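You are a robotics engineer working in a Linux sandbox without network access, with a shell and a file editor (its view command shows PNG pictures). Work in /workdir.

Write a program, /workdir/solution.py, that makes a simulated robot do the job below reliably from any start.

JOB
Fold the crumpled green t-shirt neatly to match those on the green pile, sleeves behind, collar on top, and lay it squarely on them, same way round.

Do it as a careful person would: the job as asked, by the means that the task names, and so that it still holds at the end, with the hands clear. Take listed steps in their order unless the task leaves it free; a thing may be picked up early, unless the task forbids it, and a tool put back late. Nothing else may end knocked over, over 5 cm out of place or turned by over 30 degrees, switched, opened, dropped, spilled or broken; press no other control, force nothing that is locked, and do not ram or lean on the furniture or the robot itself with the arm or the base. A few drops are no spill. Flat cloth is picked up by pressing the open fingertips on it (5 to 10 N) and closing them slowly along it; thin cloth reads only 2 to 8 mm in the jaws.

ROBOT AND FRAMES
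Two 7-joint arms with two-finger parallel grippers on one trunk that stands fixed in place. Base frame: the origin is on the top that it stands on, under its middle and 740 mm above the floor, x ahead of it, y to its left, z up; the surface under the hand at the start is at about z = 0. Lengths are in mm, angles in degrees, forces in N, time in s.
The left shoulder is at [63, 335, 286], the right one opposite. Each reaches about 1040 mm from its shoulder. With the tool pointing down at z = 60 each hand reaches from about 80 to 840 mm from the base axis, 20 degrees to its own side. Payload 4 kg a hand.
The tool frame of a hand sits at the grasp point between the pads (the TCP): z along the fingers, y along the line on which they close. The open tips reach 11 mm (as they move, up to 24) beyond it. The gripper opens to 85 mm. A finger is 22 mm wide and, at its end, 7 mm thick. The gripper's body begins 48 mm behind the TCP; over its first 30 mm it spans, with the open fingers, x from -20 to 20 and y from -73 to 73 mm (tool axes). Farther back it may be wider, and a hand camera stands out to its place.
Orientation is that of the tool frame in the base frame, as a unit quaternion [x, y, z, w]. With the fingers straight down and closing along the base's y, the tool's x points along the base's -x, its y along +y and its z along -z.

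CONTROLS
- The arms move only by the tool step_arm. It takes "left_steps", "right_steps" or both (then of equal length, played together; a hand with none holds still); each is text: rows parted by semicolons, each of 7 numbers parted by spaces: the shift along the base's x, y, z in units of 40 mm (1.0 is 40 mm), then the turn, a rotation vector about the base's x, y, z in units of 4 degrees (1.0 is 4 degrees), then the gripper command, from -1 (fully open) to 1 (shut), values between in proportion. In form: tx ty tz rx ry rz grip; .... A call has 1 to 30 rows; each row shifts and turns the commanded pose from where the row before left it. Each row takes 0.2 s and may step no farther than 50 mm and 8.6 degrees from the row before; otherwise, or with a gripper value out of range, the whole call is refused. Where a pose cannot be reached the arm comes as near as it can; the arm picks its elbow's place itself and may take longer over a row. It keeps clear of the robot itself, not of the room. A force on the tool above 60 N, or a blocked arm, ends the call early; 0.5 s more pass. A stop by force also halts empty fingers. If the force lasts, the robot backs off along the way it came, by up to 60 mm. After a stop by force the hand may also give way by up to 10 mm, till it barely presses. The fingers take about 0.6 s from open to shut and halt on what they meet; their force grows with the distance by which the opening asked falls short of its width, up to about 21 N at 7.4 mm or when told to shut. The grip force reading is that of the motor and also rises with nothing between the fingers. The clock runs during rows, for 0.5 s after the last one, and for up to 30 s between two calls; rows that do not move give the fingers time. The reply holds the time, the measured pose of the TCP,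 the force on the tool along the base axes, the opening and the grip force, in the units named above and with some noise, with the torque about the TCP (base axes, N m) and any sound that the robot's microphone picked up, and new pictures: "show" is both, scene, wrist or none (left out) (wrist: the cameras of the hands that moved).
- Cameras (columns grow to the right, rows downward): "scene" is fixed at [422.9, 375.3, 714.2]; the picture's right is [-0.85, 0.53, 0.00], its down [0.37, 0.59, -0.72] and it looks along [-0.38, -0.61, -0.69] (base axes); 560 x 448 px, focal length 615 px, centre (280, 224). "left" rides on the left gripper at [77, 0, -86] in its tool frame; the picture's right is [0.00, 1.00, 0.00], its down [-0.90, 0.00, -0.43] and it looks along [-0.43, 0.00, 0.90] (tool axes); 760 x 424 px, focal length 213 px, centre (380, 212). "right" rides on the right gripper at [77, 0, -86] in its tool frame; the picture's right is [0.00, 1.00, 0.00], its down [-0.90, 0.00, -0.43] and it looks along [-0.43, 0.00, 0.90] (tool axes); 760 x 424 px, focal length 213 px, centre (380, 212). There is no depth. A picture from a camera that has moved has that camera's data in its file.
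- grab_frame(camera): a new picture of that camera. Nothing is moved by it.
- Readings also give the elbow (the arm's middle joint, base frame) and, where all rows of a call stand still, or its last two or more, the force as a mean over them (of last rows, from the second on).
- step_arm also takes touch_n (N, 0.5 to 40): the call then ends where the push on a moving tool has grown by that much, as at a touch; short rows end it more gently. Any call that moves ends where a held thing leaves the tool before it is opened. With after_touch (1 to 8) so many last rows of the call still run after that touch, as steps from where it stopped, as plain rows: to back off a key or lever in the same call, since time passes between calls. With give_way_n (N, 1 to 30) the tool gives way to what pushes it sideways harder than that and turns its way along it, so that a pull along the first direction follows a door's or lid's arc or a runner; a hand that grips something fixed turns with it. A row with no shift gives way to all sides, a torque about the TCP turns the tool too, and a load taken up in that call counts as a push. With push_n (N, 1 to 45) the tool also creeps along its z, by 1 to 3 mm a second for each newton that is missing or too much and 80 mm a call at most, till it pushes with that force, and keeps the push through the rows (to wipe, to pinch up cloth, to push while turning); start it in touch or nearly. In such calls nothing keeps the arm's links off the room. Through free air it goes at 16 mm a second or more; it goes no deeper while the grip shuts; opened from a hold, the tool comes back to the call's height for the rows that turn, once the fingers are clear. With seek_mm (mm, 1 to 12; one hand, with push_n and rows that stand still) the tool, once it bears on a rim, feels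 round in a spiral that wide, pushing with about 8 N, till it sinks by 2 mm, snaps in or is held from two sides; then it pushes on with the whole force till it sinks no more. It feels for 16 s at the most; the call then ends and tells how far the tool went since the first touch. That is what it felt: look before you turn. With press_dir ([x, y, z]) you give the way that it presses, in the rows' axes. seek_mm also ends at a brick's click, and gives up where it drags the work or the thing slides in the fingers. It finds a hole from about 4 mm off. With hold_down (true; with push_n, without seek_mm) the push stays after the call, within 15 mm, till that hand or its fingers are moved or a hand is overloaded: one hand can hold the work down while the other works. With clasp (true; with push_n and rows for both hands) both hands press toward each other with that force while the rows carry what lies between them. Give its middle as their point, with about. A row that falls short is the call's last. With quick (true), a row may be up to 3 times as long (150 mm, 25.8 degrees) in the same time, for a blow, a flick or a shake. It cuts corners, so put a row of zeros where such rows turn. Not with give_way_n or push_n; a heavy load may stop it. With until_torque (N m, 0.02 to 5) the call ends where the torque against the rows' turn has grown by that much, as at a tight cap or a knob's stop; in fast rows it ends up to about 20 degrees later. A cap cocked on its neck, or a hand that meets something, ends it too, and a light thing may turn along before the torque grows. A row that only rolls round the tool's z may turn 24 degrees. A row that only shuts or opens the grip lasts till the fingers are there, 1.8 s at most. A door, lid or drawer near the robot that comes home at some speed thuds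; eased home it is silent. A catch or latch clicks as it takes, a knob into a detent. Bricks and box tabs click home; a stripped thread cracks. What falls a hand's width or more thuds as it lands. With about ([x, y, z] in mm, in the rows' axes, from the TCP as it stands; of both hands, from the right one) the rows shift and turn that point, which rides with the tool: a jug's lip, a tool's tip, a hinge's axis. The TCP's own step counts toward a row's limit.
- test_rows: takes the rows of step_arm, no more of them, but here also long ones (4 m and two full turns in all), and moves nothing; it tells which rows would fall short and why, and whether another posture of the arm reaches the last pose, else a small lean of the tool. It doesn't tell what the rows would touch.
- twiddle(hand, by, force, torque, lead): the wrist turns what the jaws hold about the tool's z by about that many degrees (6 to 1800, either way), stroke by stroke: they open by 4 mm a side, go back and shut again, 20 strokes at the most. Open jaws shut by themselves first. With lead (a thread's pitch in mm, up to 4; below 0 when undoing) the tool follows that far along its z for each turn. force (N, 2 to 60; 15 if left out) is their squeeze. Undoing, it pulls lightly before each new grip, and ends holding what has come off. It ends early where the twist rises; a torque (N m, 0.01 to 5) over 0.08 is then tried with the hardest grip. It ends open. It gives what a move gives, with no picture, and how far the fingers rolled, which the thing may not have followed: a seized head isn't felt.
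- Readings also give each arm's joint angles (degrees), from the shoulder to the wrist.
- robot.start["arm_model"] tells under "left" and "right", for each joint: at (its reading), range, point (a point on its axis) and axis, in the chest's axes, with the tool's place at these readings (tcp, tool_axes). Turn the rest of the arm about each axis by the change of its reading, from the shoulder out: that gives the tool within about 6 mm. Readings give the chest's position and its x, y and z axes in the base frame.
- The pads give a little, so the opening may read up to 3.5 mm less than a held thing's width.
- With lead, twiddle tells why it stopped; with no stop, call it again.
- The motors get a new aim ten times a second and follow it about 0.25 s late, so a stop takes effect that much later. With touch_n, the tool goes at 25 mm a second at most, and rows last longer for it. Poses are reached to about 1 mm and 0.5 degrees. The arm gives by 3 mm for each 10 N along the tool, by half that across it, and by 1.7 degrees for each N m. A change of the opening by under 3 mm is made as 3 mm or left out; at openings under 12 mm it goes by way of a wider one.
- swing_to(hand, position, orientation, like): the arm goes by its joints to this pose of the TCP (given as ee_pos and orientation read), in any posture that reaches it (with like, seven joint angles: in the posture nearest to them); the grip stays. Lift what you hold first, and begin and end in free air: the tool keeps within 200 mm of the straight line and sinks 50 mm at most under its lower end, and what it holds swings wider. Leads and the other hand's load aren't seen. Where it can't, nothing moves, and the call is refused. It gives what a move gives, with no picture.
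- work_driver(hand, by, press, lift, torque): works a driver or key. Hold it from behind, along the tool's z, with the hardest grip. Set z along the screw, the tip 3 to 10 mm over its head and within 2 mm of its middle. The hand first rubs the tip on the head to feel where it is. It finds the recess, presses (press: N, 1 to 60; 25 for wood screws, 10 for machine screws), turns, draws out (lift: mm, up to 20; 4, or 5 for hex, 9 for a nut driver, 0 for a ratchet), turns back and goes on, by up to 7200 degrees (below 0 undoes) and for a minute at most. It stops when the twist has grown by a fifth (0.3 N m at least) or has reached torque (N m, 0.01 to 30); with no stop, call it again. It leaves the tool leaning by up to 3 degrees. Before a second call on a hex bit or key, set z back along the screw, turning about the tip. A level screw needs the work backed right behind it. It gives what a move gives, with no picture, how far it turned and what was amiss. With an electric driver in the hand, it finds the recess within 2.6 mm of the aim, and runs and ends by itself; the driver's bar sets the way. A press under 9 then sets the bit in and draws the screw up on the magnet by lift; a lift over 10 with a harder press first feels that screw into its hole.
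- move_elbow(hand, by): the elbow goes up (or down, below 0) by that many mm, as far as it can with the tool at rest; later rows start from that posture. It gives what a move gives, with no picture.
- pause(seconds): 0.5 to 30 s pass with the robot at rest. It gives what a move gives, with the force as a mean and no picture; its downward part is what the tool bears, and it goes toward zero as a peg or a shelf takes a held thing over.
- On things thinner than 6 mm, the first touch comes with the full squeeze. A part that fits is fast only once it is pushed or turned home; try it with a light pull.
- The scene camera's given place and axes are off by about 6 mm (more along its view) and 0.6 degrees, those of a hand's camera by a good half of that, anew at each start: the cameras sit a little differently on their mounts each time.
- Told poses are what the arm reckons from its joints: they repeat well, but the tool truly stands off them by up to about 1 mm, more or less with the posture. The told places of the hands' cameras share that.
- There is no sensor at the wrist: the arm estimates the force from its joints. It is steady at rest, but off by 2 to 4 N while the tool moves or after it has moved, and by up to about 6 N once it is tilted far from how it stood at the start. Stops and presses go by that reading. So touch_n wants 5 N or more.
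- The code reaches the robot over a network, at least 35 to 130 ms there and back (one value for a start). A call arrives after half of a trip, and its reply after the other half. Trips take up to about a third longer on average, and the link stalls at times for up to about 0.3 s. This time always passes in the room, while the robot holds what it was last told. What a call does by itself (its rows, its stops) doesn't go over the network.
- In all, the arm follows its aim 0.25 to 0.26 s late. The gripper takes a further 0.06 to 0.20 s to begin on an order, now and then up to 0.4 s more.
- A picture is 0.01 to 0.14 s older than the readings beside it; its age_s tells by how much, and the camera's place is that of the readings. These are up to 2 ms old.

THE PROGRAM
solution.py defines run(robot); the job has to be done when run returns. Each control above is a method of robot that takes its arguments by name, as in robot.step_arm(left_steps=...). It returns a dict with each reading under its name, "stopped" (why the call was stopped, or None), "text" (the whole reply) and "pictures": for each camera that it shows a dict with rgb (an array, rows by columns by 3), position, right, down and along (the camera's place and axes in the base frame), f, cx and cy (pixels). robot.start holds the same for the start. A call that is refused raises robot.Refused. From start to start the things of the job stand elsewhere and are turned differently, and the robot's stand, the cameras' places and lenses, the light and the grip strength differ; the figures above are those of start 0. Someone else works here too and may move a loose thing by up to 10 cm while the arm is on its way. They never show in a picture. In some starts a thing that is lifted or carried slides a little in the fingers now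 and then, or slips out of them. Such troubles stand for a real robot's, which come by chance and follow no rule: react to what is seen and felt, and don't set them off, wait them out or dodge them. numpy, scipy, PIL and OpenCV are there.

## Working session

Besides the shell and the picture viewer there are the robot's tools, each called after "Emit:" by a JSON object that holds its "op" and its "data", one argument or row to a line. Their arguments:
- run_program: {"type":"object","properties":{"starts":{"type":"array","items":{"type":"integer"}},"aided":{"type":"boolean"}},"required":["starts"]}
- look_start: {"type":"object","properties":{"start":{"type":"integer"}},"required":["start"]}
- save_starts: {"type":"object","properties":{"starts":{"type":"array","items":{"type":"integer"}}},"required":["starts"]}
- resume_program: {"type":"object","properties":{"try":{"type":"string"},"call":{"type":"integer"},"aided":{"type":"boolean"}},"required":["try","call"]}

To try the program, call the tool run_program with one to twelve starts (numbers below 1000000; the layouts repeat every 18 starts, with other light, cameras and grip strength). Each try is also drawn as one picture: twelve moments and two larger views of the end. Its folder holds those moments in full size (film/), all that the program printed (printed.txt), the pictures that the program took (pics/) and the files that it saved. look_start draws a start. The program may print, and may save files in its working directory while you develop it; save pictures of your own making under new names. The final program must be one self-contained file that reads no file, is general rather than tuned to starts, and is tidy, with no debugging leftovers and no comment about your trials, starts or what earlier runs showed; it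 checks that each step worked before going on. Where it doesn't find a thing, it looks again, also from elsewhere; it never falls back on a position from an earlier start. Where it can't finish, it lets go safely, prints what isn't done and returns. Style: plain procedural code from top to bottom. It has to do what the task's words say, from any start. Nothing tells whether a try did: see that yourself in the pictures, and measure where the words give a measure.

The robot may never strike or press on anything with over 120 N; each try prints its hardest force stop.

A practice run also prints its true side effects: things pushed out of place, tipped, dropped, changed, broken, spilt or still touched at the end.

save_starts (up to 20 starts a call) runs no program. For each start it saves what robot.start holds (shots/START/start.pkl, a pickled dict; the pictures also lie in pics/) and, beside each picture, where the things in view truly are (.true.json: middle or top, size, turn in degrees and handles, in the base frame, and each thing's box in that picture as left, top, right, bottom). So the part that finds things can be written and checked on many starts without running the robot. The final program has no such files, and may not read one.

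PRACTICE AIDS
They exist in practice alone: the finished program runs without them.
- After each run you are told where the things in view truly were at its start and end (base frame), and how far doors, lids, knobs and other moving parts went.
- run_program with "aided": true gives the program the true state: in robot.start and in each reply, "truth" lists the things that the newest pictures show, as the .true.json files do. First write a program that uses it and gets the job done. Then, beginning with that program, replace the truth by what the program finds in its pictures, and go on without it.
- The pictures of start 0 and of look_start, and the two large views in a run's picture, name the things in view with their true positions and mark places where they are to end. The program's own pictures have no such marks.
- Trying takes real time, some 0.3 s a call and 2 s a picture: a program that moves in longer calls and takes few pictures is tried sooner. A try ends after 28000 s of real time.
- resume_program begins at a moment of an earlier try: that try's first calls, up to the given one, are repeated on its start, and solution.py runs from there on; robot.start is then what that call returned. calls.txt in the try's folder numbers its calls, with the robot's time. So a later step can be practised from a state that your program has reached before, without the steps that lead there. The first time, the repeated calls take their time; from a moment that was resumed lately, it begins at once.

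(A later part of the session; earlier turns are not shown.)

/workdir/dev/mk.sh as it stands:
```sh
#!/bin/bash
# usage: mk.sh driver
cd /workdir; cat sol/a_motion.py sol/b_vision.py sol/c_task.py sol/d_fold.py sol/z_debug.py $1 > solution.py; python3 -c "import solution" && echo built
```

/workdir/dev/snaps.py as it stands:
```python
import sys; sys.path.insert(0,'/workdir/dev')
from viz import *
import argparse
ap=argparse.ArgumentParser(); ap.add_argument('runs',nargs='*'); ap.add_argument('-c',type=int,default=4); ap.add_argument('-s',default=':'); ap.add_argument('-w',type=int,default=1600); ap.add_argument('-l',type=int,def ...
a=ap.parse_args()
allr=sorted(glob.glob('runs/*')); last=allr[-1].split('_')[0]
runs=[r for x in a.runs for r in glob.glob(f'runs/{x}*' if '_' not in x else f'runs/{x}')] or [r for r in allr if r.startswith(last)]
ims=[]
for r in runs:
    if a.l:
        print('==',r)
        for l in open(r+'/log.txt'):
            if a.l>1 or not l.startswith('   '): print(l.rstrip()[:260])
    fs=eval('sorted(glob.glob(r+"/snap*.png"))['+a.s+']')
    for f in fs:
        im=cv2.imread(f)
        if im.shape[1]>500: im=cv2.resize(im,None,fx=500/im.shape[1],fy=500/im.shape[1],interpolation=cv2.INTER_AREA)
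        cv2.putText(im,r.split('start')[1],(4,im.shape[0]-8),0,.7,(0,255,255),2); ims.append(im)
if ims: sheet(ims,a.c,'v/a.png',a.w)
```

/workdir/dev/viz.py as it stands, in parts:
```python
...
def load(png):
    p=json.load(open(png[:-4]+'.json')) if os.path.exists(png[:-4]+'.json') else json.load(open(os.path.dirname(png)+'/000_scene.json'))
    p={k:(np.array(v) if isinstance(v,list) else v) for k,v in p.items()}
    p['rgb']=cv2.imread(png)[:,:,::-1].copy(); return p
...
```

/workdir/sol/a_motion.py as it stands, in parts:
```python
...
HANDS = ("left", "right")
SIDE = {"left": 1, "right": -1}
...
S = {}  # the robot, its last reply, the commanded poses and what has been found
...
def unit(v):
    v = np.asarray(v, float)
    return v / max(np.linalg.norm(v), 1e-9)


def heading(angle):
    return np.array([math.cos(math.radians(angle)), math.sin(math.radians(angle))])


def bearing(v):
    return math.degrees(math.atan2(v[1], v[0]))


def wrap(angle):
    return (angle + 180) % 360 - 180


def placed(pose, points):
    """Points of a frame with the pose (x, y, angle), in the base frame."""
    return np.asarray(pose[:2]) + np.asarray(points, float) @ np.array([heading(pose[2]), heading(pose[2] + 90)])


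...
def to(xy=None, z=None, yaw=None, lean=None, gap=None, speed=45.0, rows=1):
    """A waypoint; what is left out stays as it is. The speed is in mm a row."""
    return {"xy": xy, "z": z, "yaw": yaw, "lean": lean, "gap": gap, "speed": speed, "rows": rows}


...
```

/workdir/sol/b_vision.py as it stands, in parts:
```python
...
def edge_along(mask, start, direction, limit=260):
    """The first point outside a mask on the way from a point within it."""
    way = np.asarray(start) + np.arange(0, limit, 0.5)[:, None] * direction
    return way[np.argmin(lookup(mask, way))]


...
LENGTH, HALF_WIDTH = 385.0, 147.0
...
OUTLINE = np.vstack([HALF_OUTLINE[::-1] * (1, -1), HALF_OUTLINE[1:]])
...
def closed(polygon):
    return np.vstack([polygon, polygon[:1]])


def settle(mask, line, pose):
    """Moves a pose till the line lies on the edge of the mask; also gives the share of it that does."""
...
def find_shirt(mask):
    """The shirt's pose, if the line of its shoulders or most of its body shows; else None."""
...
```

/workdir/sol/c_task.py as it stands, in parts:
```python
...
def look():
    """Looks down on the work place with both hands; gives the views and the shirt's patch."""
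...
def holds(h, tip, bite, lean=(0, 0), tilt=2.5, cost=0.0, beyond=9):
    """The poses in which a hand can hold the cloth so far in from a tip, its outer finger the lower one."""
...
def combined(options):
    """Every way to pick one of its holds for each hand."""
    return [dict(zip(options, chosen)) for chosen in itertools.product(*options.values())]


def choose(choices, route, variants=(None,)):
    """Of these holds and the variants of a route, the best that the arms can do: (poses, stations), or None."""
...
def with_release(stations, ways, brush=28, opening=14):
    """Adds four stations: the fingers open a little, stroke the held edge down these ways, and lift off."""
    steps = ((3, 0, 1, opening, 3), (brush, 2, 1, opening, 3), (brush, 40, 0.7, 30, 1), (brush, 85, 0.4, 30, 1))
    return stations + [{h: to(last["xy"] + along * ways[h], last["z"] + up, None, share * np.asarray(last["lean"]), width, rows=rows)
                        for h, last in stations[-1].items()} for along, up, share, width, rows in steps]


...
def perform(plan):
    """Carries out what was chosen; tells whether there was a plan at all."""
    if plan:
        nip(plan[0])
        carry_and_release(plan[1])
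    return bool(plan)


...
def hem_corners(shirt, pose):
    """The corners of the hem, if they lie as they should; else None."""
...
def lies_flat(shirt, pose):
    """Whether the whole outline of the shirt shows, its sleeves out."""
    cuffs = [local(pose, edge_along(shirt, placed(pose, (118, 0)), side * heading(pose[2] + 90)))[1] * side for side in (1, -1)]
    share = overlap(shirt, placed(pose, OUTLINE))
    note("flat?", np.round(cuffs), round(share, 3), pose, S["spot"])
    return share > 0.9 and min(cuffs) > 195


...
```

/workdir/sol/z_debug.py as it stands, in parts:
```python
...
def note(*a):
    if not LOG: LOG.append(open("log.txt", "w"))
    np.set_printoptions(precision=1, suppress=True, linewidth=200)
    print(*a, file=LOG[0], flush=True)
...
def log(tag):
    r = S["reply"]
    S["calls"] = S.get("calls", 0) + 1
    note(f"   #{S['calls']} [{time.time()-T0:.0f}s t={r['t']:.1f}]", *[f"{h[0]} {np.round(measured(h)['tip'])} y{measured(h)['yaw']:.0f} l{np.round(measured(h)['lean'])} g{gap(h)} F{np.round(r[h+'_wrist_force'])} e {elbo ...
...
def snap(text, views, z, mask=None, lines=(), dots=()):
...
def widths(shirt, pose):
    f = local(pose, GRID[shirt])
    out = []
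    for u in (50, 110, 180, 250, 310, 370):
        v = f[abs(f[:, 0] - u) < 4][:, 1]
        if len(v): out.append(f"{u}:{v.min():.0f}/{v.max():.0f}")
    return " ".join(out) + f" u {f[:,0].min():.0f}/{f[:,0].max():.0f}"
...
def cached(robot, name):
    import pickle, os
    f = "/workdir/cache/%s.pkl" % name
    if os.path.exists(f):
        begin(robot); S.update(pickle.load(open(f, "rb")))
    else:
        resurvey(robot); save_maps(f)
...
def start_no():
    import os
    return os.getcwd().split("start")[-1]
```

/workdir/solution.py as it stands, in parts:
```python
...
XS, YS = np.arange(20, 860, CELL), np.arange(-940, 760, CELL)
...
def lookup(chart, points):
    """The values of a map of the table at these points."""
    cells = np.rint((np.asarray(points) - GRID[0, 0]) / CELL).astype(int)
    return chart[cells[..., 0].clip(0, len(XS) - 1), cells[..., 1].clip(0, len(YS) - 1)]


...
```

View /workdir/v/b.png

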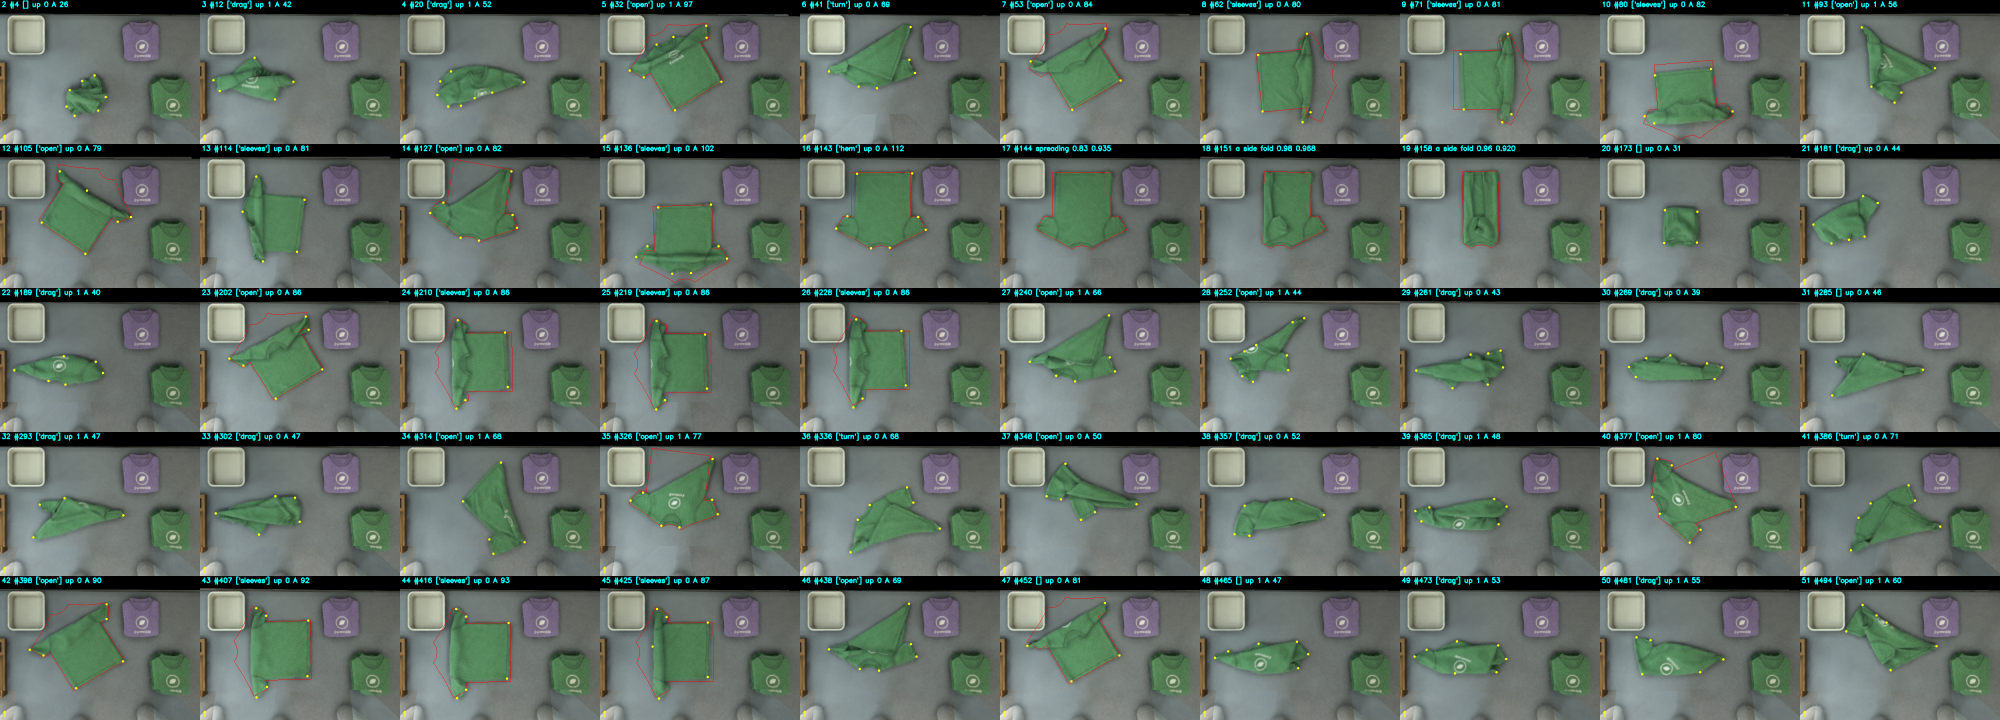

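View /workdir/v/a.png

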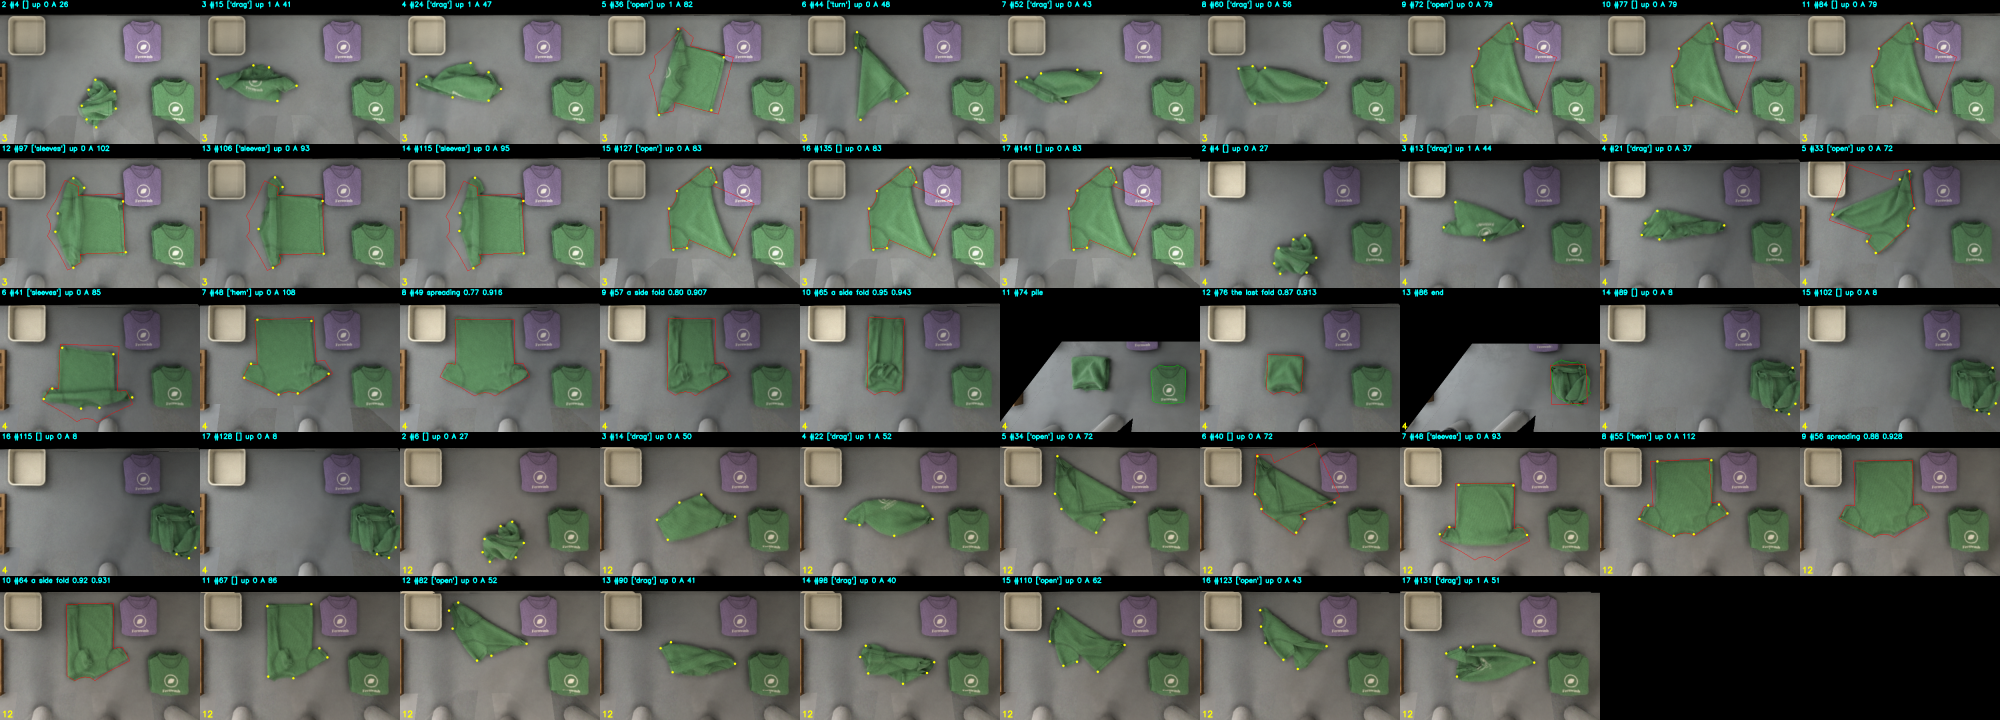

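View /workdir/runs/042_start3/film.png

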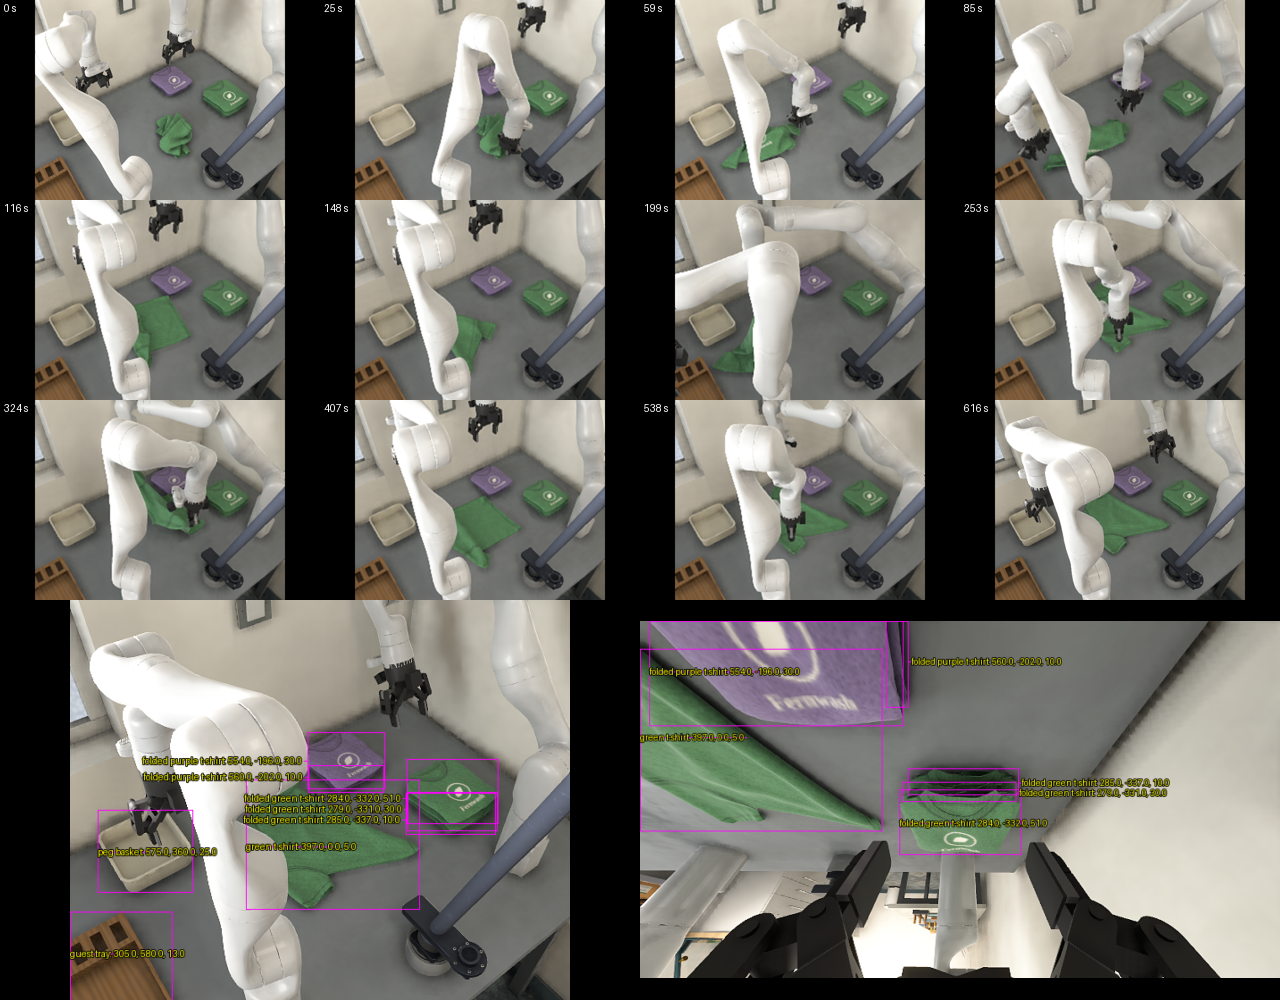

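```bash
cd /workdir; sed -n 1,12p runs/042_start4/calls.txt | cut -c1-260; ls runs/042_start4 | grep -v snap; grep -n -i "hem" dev/e*.py | cut -c1-160 | head -20; grep -B9 "^INSPECT" runs/042_start4/log.txt | cut -c1-200; grep -A1 "^pile" runs/042_start4/log.txt | head -3 | cut -c1-100; python3 - <<'E'
import pickle,numpy as np,sys
import solution as M
for s,gy in ((1,-432),(3,-332),(4,-632),(12,-282)):
    m=pickle.load(open(f'runs/042_start{s}/maps.pkl','rb')); w=m['walls']
    print(s,[ (y-gy-482,int(M.XS[np.argmax(M.lookup(w,np.c_[M.XS,np.full(len(M.XS),y)])<0)])) for y in np.array([-150,0,200,400,600,800])+gy],[(x,int(M.YS[np.argmax(M.lookup(w,np.c_[np.full(len(M.YS),x),M.YS])>0)])-gy-482) for x in (30,150,300,500)])
E
```

```text
1 5.0 s step_arm
2 9.0 s step_arm
3 10.8 s step_arm
4 15.5 s step_arm
5 17.5 s test_rows
6 21.4 s step_arm
7 22.6 s step_arm
8 24.3 s step_arm
9 26.9 s step_arm
10 34.3 s step_arm
11 37.3 s step_arm
12 40.3 s step_arm
calls.txt
film
film.png
log.txt
maps.pkl
pics
printed.txt
solution.py
SHORT {'left': array([ 271., -152.,    2.]), 'right': array([ 260., -269.,    5.])} ["stopped in row 6 (right hand): the force on the tool changed by as much as was asked; the commanded pose now lies 
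   #80 [518s t=266.9] l [ 272. -154.    5.] y87 l[  5. -11.] g36.7 F[-1.  1.  7.] e 45 j 59 44 -12 103 21 23 8 | r [ 262. -269.   11.] y102 l[-7. 27.] g36.0 F[-0. -1.  5.] e 56 j -32 39 -14 141 -41 22
   #81 [534s t=270.0] l [ 287. -151.   16.] y87 l[  4. -10.] g6.0 F[0. 0. 1.] e 51 j 55 43 -14 102 21 26 11 | r [ 275. -266.   26.] y102 l[-8. 27.] g5.3 F[-0.  2. -0.] e 42 j -28 36 -11 139 -38 28 -23
   #82 [563s t=276.7] l [ 162. -579.  233.] y92 l[-13. -48.] g5.3 F[-2. -2. -3.] e 58 j 68 65 -32 34 5 40 14 | r [ 171. -692.  233.] y107 l[-17.  -1.] g5.3 F[ 2.  3. -2.] e -24 j -47 18 17 98 11 72 -1
   #83 [582s t=280.6] l [ 310. -574.   73.] y92 l[-17. -61.] g5.3 F[-3. -2.  3.] e 93 j 50 88 -57 34 -1 26 54 | r [ 318. -687.   71.] y107 l[-28.  -1.] g5.3 F[0. 5. 4.] e -39 j -32 48 14 84 10 70 -35 
   #84 [595s t=283.4] l [ 355. -571.  154.] y92 l[  3. -52.] g30.4 F[-2. -2. -1.] e 51 j 60 71 -27 35 6 27 26 | r [ 363. -686.  154.] y107 l[-12.  -1.] g29.6 F[-1.  1. -1.] e -21 j -37 34 10 85 3 68 -
   #85 [599s t=288.5] l [320. 334. 299.] y180 l[-2. -0.] g85.2 F[-1.  0. -1.] e 10 j 12 -5 12 108 1 79 0 | r [ 287. -593.  289.] y180 l[ 0. -0.] g85.2 F[ 0. -1. -0.] e 7 j -52 6 -3 99 1 75 49 |
   #86 [600s t=289.5] l [321. 333. 299.] y180 l[-2.  0.] g85.2 F[-2.  0. -2.] e 10 j 12 -5 12 108 1 79 0 | r [ 286. -684.  289.] y180 l[-0. -0.] g85.2 F[ 2. -0.  0.] e 4 j -57 16 0 87 0 77 57 |
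print height 80 0.9236513766975328
INSPECT 80 50 0 557
pile 52 (array([ 277.4, -636.8, -178. ]), array([194.5, 177.1]))
spot [ 212. -212.    0.] 34
--
1 [(np.int64(-632), 684), (np.int64(-482), 686), (np.int64(-282), 688), (np.int64(-82), 688), (np.int64(118), 688), (np.int64(318), 688)] [(30, -690), (150, -690), (300, -690), (500, -688)]
3 [(np.int64(-632), 694), (np.int64(-482), 696), (np.int64(-282), 698), (np.int64(-82), 698), (np.int64(118), 698), (np.int64(318), 698)] [(30, -700), (150, -700), (300, -700), (500, -700)]
4 [(np.int64(-632), 680), (np.int64(-482), 686), (np.int64(-282), 688), (np.int64(-82), 690), (np.int64(118), 692), (np.int64(318), 694)] [(30, -686), (150, -686), (300, -686), (500, -686)]
12 [(np.int64(-632), 686), (np.int64(-482), 688), (np.int64(-282), 688), (np.int64(-82), 688), (np.int64(118), 688), (np.int64(318), 688)] [(30, -686), (150, -686), (300, -684), (500, -682)]
```

```bash
cd /workdir; cat > dev/ik0.py <<'E'
import sys,re,glob,pickle; sys.path.insert(0,'/workdir')
import numpy as np
from scipy.spatial.transform import Rotation as Rot
st=pickle.load(open('/workdir/shots/0/start.pkl','rb')); AM=st['arm_model']; CH=np.array(st['chest position'])
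def fk(h,q):
    m=AM[h]; R=np.eye(3); t=np.zeros(3); P=[];A=[]
    for a,p,d in zip(np.array(m['axis']),np.array(m['point']),np.radians(np.array(q)-m['at'])):
        P.append(R@p+t); A.append(R@a)
        r=Rot.from_rotvec(a/np.linalg.norm(a)*d).as_matrix(); t=t+R@(p-r@p); R=R@r
    return np.array(P)+CH,np.array(A),R@np.array(m['tcp'])+t+CH,R@np.array(m['tool_axes']).T
def jac(h,q):
    P,A,x,R=fk(h,q); return np.vstack([np.cross(A,x-P).T,A.T]),x,R,P
E
python3 - <<'E'
exec(open('/workdir/dev/ik0.py').read())
np.set_printoptions(precision=0,suppress=True,linewidth=200)
for h in ('left','right'):
    P,A,x,R=fk(h,np.zeros(7)); print(h); print(np.c_[P,A*100]); print(x,R*100)
data=[]
for f in glob.glob('/workdir/runs/042*/log.txt'):
    prev=None
    for l in open(f):
        if l.startswith('   #'):
            js=[np.array(list(map(float,m.split()))) for m in re.findall(r' j ([-\d ]+) \|',l)]
            if prev is not None:
                for h,a,b in zip(('left','right'),prev,js): data.append((h,a,b))
            prev=js
sel=[]
for h,a,b in data:
    xa,Ra=fk(h,a)[2:]; xb,Rb=fk(h,b)[2:]
    d=xb-xa
    if 60<np.linalg.norm(d)<110 and np.linalg.norm(Rot.from_matrix(Rb@Ra.T).as_rotvec())<0.06: sel.append((h,a,b))
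print(len(sel))
def sim(h,a,b,W,n=6):
    xa,Ra=fk(h,a)[2:]; xb,Rb=fk(h,b)[2:]; rv=Rot.from_matrix(Rb@Ra.T).as_rotvec(); q=a.copy()
    for t in list(np.arange(1,n+1)/n)+[1]:
        J,x,R,P=jac(h,q)
        e=np.r_[xa+(xb-xa)*t-x,Rot.from_matrix(Rot.from_rotvec(rv*t).as_matrix()@Ra@R.T).as_rotvec()]
        q=q+np.degrees(W*(np.linalg.pinv(J*W)@e))
    return q
for h,a,b in sel[::12][:25]:
    print(h[0],a,b-a,sim(h,a,b,np.ones(7))-b)
E
```

```text
left
[[  60.  330.  158.    0.    0. -100.]
 [  60.  335.  286.    0.  100.    0.]
 [  60.  342.  496.    0.   -0.  100.]
 [  60.  335.  707.    0.  100.   -0.]
 [  60.  329.  915.    0.    0.  100.]
 [  60.  329. 1021.   -0.  100.   -0.]
 [  60.  329. 1188.    0.    0.  100.]]
[  60.  329. 1330.] [[-100.    0.    0.]
 [  -0. -100.    0.]
 [   0.    0.  100.]]
right
[[  60. -330.  158.    0.    0.  100.]
 [  60. -335.  286.   -0.  100.    0.]
 [  60. -342.  496.    0.   -0. -100.]
 [  60. -335.  707.    0.  100.    0.]
 [  60. -329.  915.    0.   -0. -100.]
 [  60. -329. 1021.    0.  100.   -0.]
 [  60. -329. 1188.    0.    0. -100.]]
[  60. -329. 1330.] [[-100.   -0.   -0.]
 [   0. -100.   -0.]
 [  -0.   -0.  100.]]
577
r [-51.   6.  -3.  99.   0.  75.  48.] [ -8.   9.   0. -12.   1.   3.   8.] [ 3. -0.  3.  0. -1. -0.  1.]
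l [47. 50. -3. 62.  0. 70. 48.] [  0.   5.   0.   5.   1. -10.   0.] [ 0. -0.  0.  0. -0. -0.  0.]
r [-52.   6.  -3.  99.   1.  75.  49.] [ -5.  10.   3. -12.  -1.   2.   8.] [ 0. -0.  0.  0. -0.  0.  0.]
l [-14.  12. -17. 133.   1.  35. 159.] [  6.  13.   5.   6.   8. -19.  -7.] [ 0. -0.  1.  0. -1. -0.  1.]
l [  1.  52. -16.  80.  15.  52.  69.] [-1. -6. -1. -6. -1. 10.  2.] [-0.  0. -0. -0.  0.  0. -0.]
l [ 17.  15.   3. 127.  -5.  37. 157.] [ -4.  13.  -6.   5.   3. -18.  -3.] [ 3. -0.  4.  0. -5.  0.  6.]
l [ -2.  11.  -1. 133.  -4.  36.  -3.] [ -1.  14.  -1.   5.  -2. -20.   3.] [-0.  0. -0. -0.  0. -0. -0.]
r [  50.   68.   27.   42.  -26.   73. -116.] [-2. -5.  0. -4.  1.  6.  0.] [ 0.  0.  1.  0. -1.  0.  0.]
r [38. 67. -8. 42.  8. 71. 72.] [ 0. -3. -1. -7.  0.  9.  1.] [ 0. -0.  1.  0. -0. -0.  0.]
r [ 46.  32.  -6. 132.  10.  16. -72.] [ -9. -15.  -8.  -2.  -3.  18.   6.] [ 1. -0.  2.  0. -1. -0.  1.]
l [ -3.  16.   1. 125.  -4.  39.   3.] [ -1.  12.  -1.   5.  -2. -16.   2.] [-0.  0. -0. -0.  0. -0. -0.]
l [  2.  52. -13.  81.  13.  51.  71.] [-1. -6. -2. -6. -1. 11.  2.] [ 0. -0.  0.  0. -0. -0.  0.]
l [  7.  28. -11. 104.   6.  50.  73.] [  1.   9.   2.   4.   2. -12.  -2.] [ 0. -0.  0.  0. -0. -0.  0.]
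r [ 35.  24.   1. 112.  -4.  43. -33.] [ -1.   9.  -1.   4.   0. -14.   1.] [ 0. -0.  0.  0. -1.  0.  1.]
r [  52.   40.   21.   84.  -17.   61. -116.] [ -1.   6.  -2.   4.  -3. -10.   2.] [-0. -0. -0. -0.  0. -0. -0.]
r [ 53.  31.   1. 132.  -2.  17. -60.] [ -2. -15.   0.  -3.   1.  18.   1.] [ 0. -0.  0.  0. -0.  0.  0.]
l [ -4.  16.   1. 125.  -4.  38.  -8.] [ -2.  12.  -1.   5.  -2. -16.   3.] [-0.  0. -0. -0.  0. -0. -0.]
l [  1.  52. -14.  81.  14.  51.  70.] [-1. -6. -2. -5. -1. 11.  2.] [ 0. -0.  0.  0. -0. -0.  0.]
l [  4.  29. -14. 104.   8.  51.  70.] [  1.   8.   2.   5.   3. -13.  -3.] [ 0. -0.  1.  0. -0. -0.  0.]
r [  39.   60.   18.   58.  -19.   66. -111.] [-1. -4.  2. -7.  2. 10. -2.] [ 0.  0.  0.  0. -0.  0.  0.]
r [  51.   38.   19.   85.  -15.   62. -118.] [ -1.   7.  -2.   4.  -3. -11.   2.] [-0. -0. -0. -0.  0. -0. -0.]
r [ 53.  30.  -1. 132.   2.  18. -62.] [ -3. -15.  -1.  -3.  -1.  18.   3.] [-0.  0. -0. -0.  0.  0. -0.]
l [ -5.  15.   2. 127.  -4.  38.  -4.] [ -1.  12.  -2.   5.  -3. -17.   3.] [-0.  0. -0. -0.  0. -0. -0.]
l [  21.   27.   17.  108.  -13.   48. -139.] [ -2.   8.  -3.   4.  -5. -12.   5.] [-0. -0. -1. -0.  1. -0. -1.]
l [ 20.   9.  -4. 136.  -3.  34. -25.] [  0.  15.   0.   6.   1. -20.   0.] [ 0. -0.  0.  0. -1.  0.  1.]
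```

```bash
cd /workdir; cat > dev/h1.py <<'E'
def hem_lay(shirt, pose, corners, extra_run, low):
    across = unit(corners["left"] - corners["right"])
    outward = bearing(across) - 90
    edges = {h: edge_along(shirt, corners[h] - 24 * SIDE[h] * across - 40 * heading(outward), heading(outward)) for h in HANDS}
    turn = wrap(S["spot"][2] - outward)
    half = min(np.linalg.norm(edges["left"] - edges["right"]) / 2 + 4, HALF_WIDTH - 20)
    def route(poses, _):
        hang = 368
        way = [(100, 150), (250, 330), (hang + extra_run, hang + 60), (hang + extra_run, hang + 25), (hang - 20, hang - 35), (hang / 2, hang / 2 - low), (25, 30), (0, 8)]
        st = [{h: to(placed(S["spot"], (LENGTH - 14 - back, half * SIDE[h])), z, p["yaw"] + turn, p["lean"], speed=30, rows=2) for h, p in poses.items()} for back, z in way]
        return with_release(st, dict.fromkeys(HANDS, heading(S["spot"][2])), 18)
    return perform(choose(combined({h: holds(h, (edges[h], outward + 180), 19) for h in HANDS}), route))
def show(text):
    views, shirt = look()
    pose = find_shirt(shirt); whole = settle(shirt, closed(OUTLINE), pose)[0]
    lies_flat(shirt, whole); note(widths(shirt, whole))
    snap(text, views, 4, None, [placed(whole, closed(OUTLINE))])
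    return shirt, pose
def run(robot):
    cached(robot, start_no())
    shirt, pose = show("before")
    for a in ((30, 0), (50, -15)):
        hem_lay(shirt, pose, hem_corners(shirt, pose), *a)
        shirt, pose = show(str(a))
E
dev/mk.sh dev/h1.py; rm -f v/a.png; python3 - <<'E'
exec(open('/workdir/dev/ik0.py').read())
np.set_printoptions(precision=0,suppress=True,linewidth=200)
for s in (1,3,12):
  L=open(f'/workdir/runs/042_start{s}/log.txt').read().split('\n'); n=0
  for i,l in enumerate(L):
    if l.startswith('SHORT') and ('leant' in l or 'limit at 60' in l) and n<5:
        n+=1
        js=[np.array(list(map(float,m.split()))) for m in re.findall(r' j ([-\d ]+) \|',L[i-1])]
        h='left' if '(left hand)' in l else 'right'
        P,A,x,R=fk(h,js[h=='right']); print(s,h,'elbow',P[3],'wrist',P[5],'tcp',x,'cam',x+R@[77,0,-86],'y',R[:,1]*10,re.findall(r"the (\w+ \w+ ?\w*) leant|limit",l))
E
```

```text
built
1 right elbow [  55. -585.  621.] wrist [ 316. -409.  626.] tcp [ 294. -402.  317.] cam [ 377. -404.  397.] y [  0. -10.  -0.] ['right upper arm']
1 right elbow [  86. -572.  629.] wrist [ 323. -366.  609.] tcp [ 293. -359.  301.] cam [ 377. -372.  379.] y [ -1. -10.  -0.] ['right upper arm']
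1 right elbow [  87. -584.  621.] wrist [ 324. -377.  626.] tcp [ 297. -376.  317.] cam [ 381. -375.  396.] y [  0. -10.  -0.] ['right upper arm']
1 right elbow [  69. -573.  629.] wrist [ 323. -388.  618.] tcp [ 293. -380.  310.] cam [ 378. -383.  388.] y [ -0. -10.  -0.] ['right upper arm']
1 right elbow [  16. -581.  621.] wrist [ 304. -454.  628.] tcp [ 295. -454.  318.] cam [ 375. -455.  402.] y [ -0. -10.  -0.] ['right upper arm']
3 right elbow [ 350. -134.  519.] wrist [632. -51. 405.] tcp [632. -48.  96.] cam [ 604. -121.  181.] y [-9.  4.  0.] ['']
3 right elbow [ 343. -154.  543.] wrist [633. -69. 458.] tcp [618. -62. 149.] cam [ 602. -138.  234.] y [-10.   3.   1.] ['right forearm']
3 right elbow [ 354. -146.  525.] wrist [646. -60. 446.] tcp [632. -55. 137.] cam [ 610. -129.  223.] y [-9.  3.  0.] ['right forearm']
3 right elbow [ 347. -136.  525.] wrist [630. -53. 416.] tcp [634. -46. 107.] cam [ 606. -120.  191.] y [-9.  4. -0.] ['']
3 right elbow [ 340. -149.  543.] wrist [630. -63. 459.] tcp [623. -58. 150.] cam [ 602. -133.  235.] y [-10.   3.   0.] ['right forearm']
12 left elbow [359. 216. 559.] wrist [638. 259. 421.] tcp [630. 252. 111.] cam [599. 323. 197.] y [ 9.  4. -0.] ['']
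12 left elbow [356. 240. 571.] wrist [628. 265. 414.] tcp [636. 263. 105.] cam [614. 338. 190.] y [10.  3.  0.] ['']
12 left elbow [340. 240. 587.] wrist [620. 263. 445.] tcp [634. 258. 135.] cam [610. 334. 219.] y [10.  3.  0.] ['']
```

Emit:
{"op": "resume_program", "data": {
  "try": "027_start0",
  "call": 60,
  "aided": true
}}

```text
start 0: the program ran to its end; ended at 191 s after 4 calls; force stops 0; side effects: none; picture: runs/043_start0/film.png
truly, at the start (base frame, mm): green t-shirt middle [295.0, -144.0, 22.0], its own corners (two of the hem, then the upper outer ends) [[233.0, -182.0, 17.0], [240.0, -151.0, 2.0], [294.0, -173.0, 1.0], [255.0, -35.0, 1.0]], the middle of its top edge [331.0, -133.0, 4.0], 23% lying open; folded green t-shirt middle [284.0, -482.0, 51.0], turned -90.0 degrees; folded green t-shirt middle [279.0, -481.0, 30.0], turned -89.0 degrees; folded green t-shirt middle [285.0, -487.0, 10.0], turned -91.0 degrees; folded purple t-shirt middle [554.0, -346.0, 30.0], turned -89.0 degrees; folded purple t-shirt middle [560.0, -352.0, 10.0], turned -91.0 degrees; peg basket middle [575.0, 210.0, 25.0], turned -90.0 degrees
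truly, at the end (base frame, mm): green t-shirt middle [407.0, -54.0, 3.0], its own corners (two of the hem, then the upper outer ends) [[607.0, 82.0, 4.0], [606.0, -204.0, 9.0], [312.0, -271.0, 5.0], [315.0, 171.0, 10.0]], the middle of its top edge [230.0, -50.0, 2.0], 98% lying open; folded purple t-shirt middle [554.0, -346.0, 30.0], turned -89.0 degrees
```

```bash
cd /workdir; python3 dev/snaps.py -c 3 -l 1 -w 1800
```

```text
== runs/043_start0
flat? [222. 217.] 0.953 [223.1 -53.   -0.5] [228. -60.   0.]
50:-139/154 110:-220/230 180:-145/141 250:-143/139 310:-144/140 370:-150/138 u 4/390
flat? [221. 218.] 0.954 [223.2 -52.6  -0.6] [228. -60.   0.]
50:-139/153 110:-220/230 180:-146/141 250:-143/139 310:-144/140 370:-150/138 u 4/390
flat? [221. 218.] 0.955 [223.2 -52.3  -0.6] [228. -60.   0.]
50:-139/153 110:-220/230 180:-146/140 250:-143/139 310:-144/140 370:-150/138 u 4/388
```

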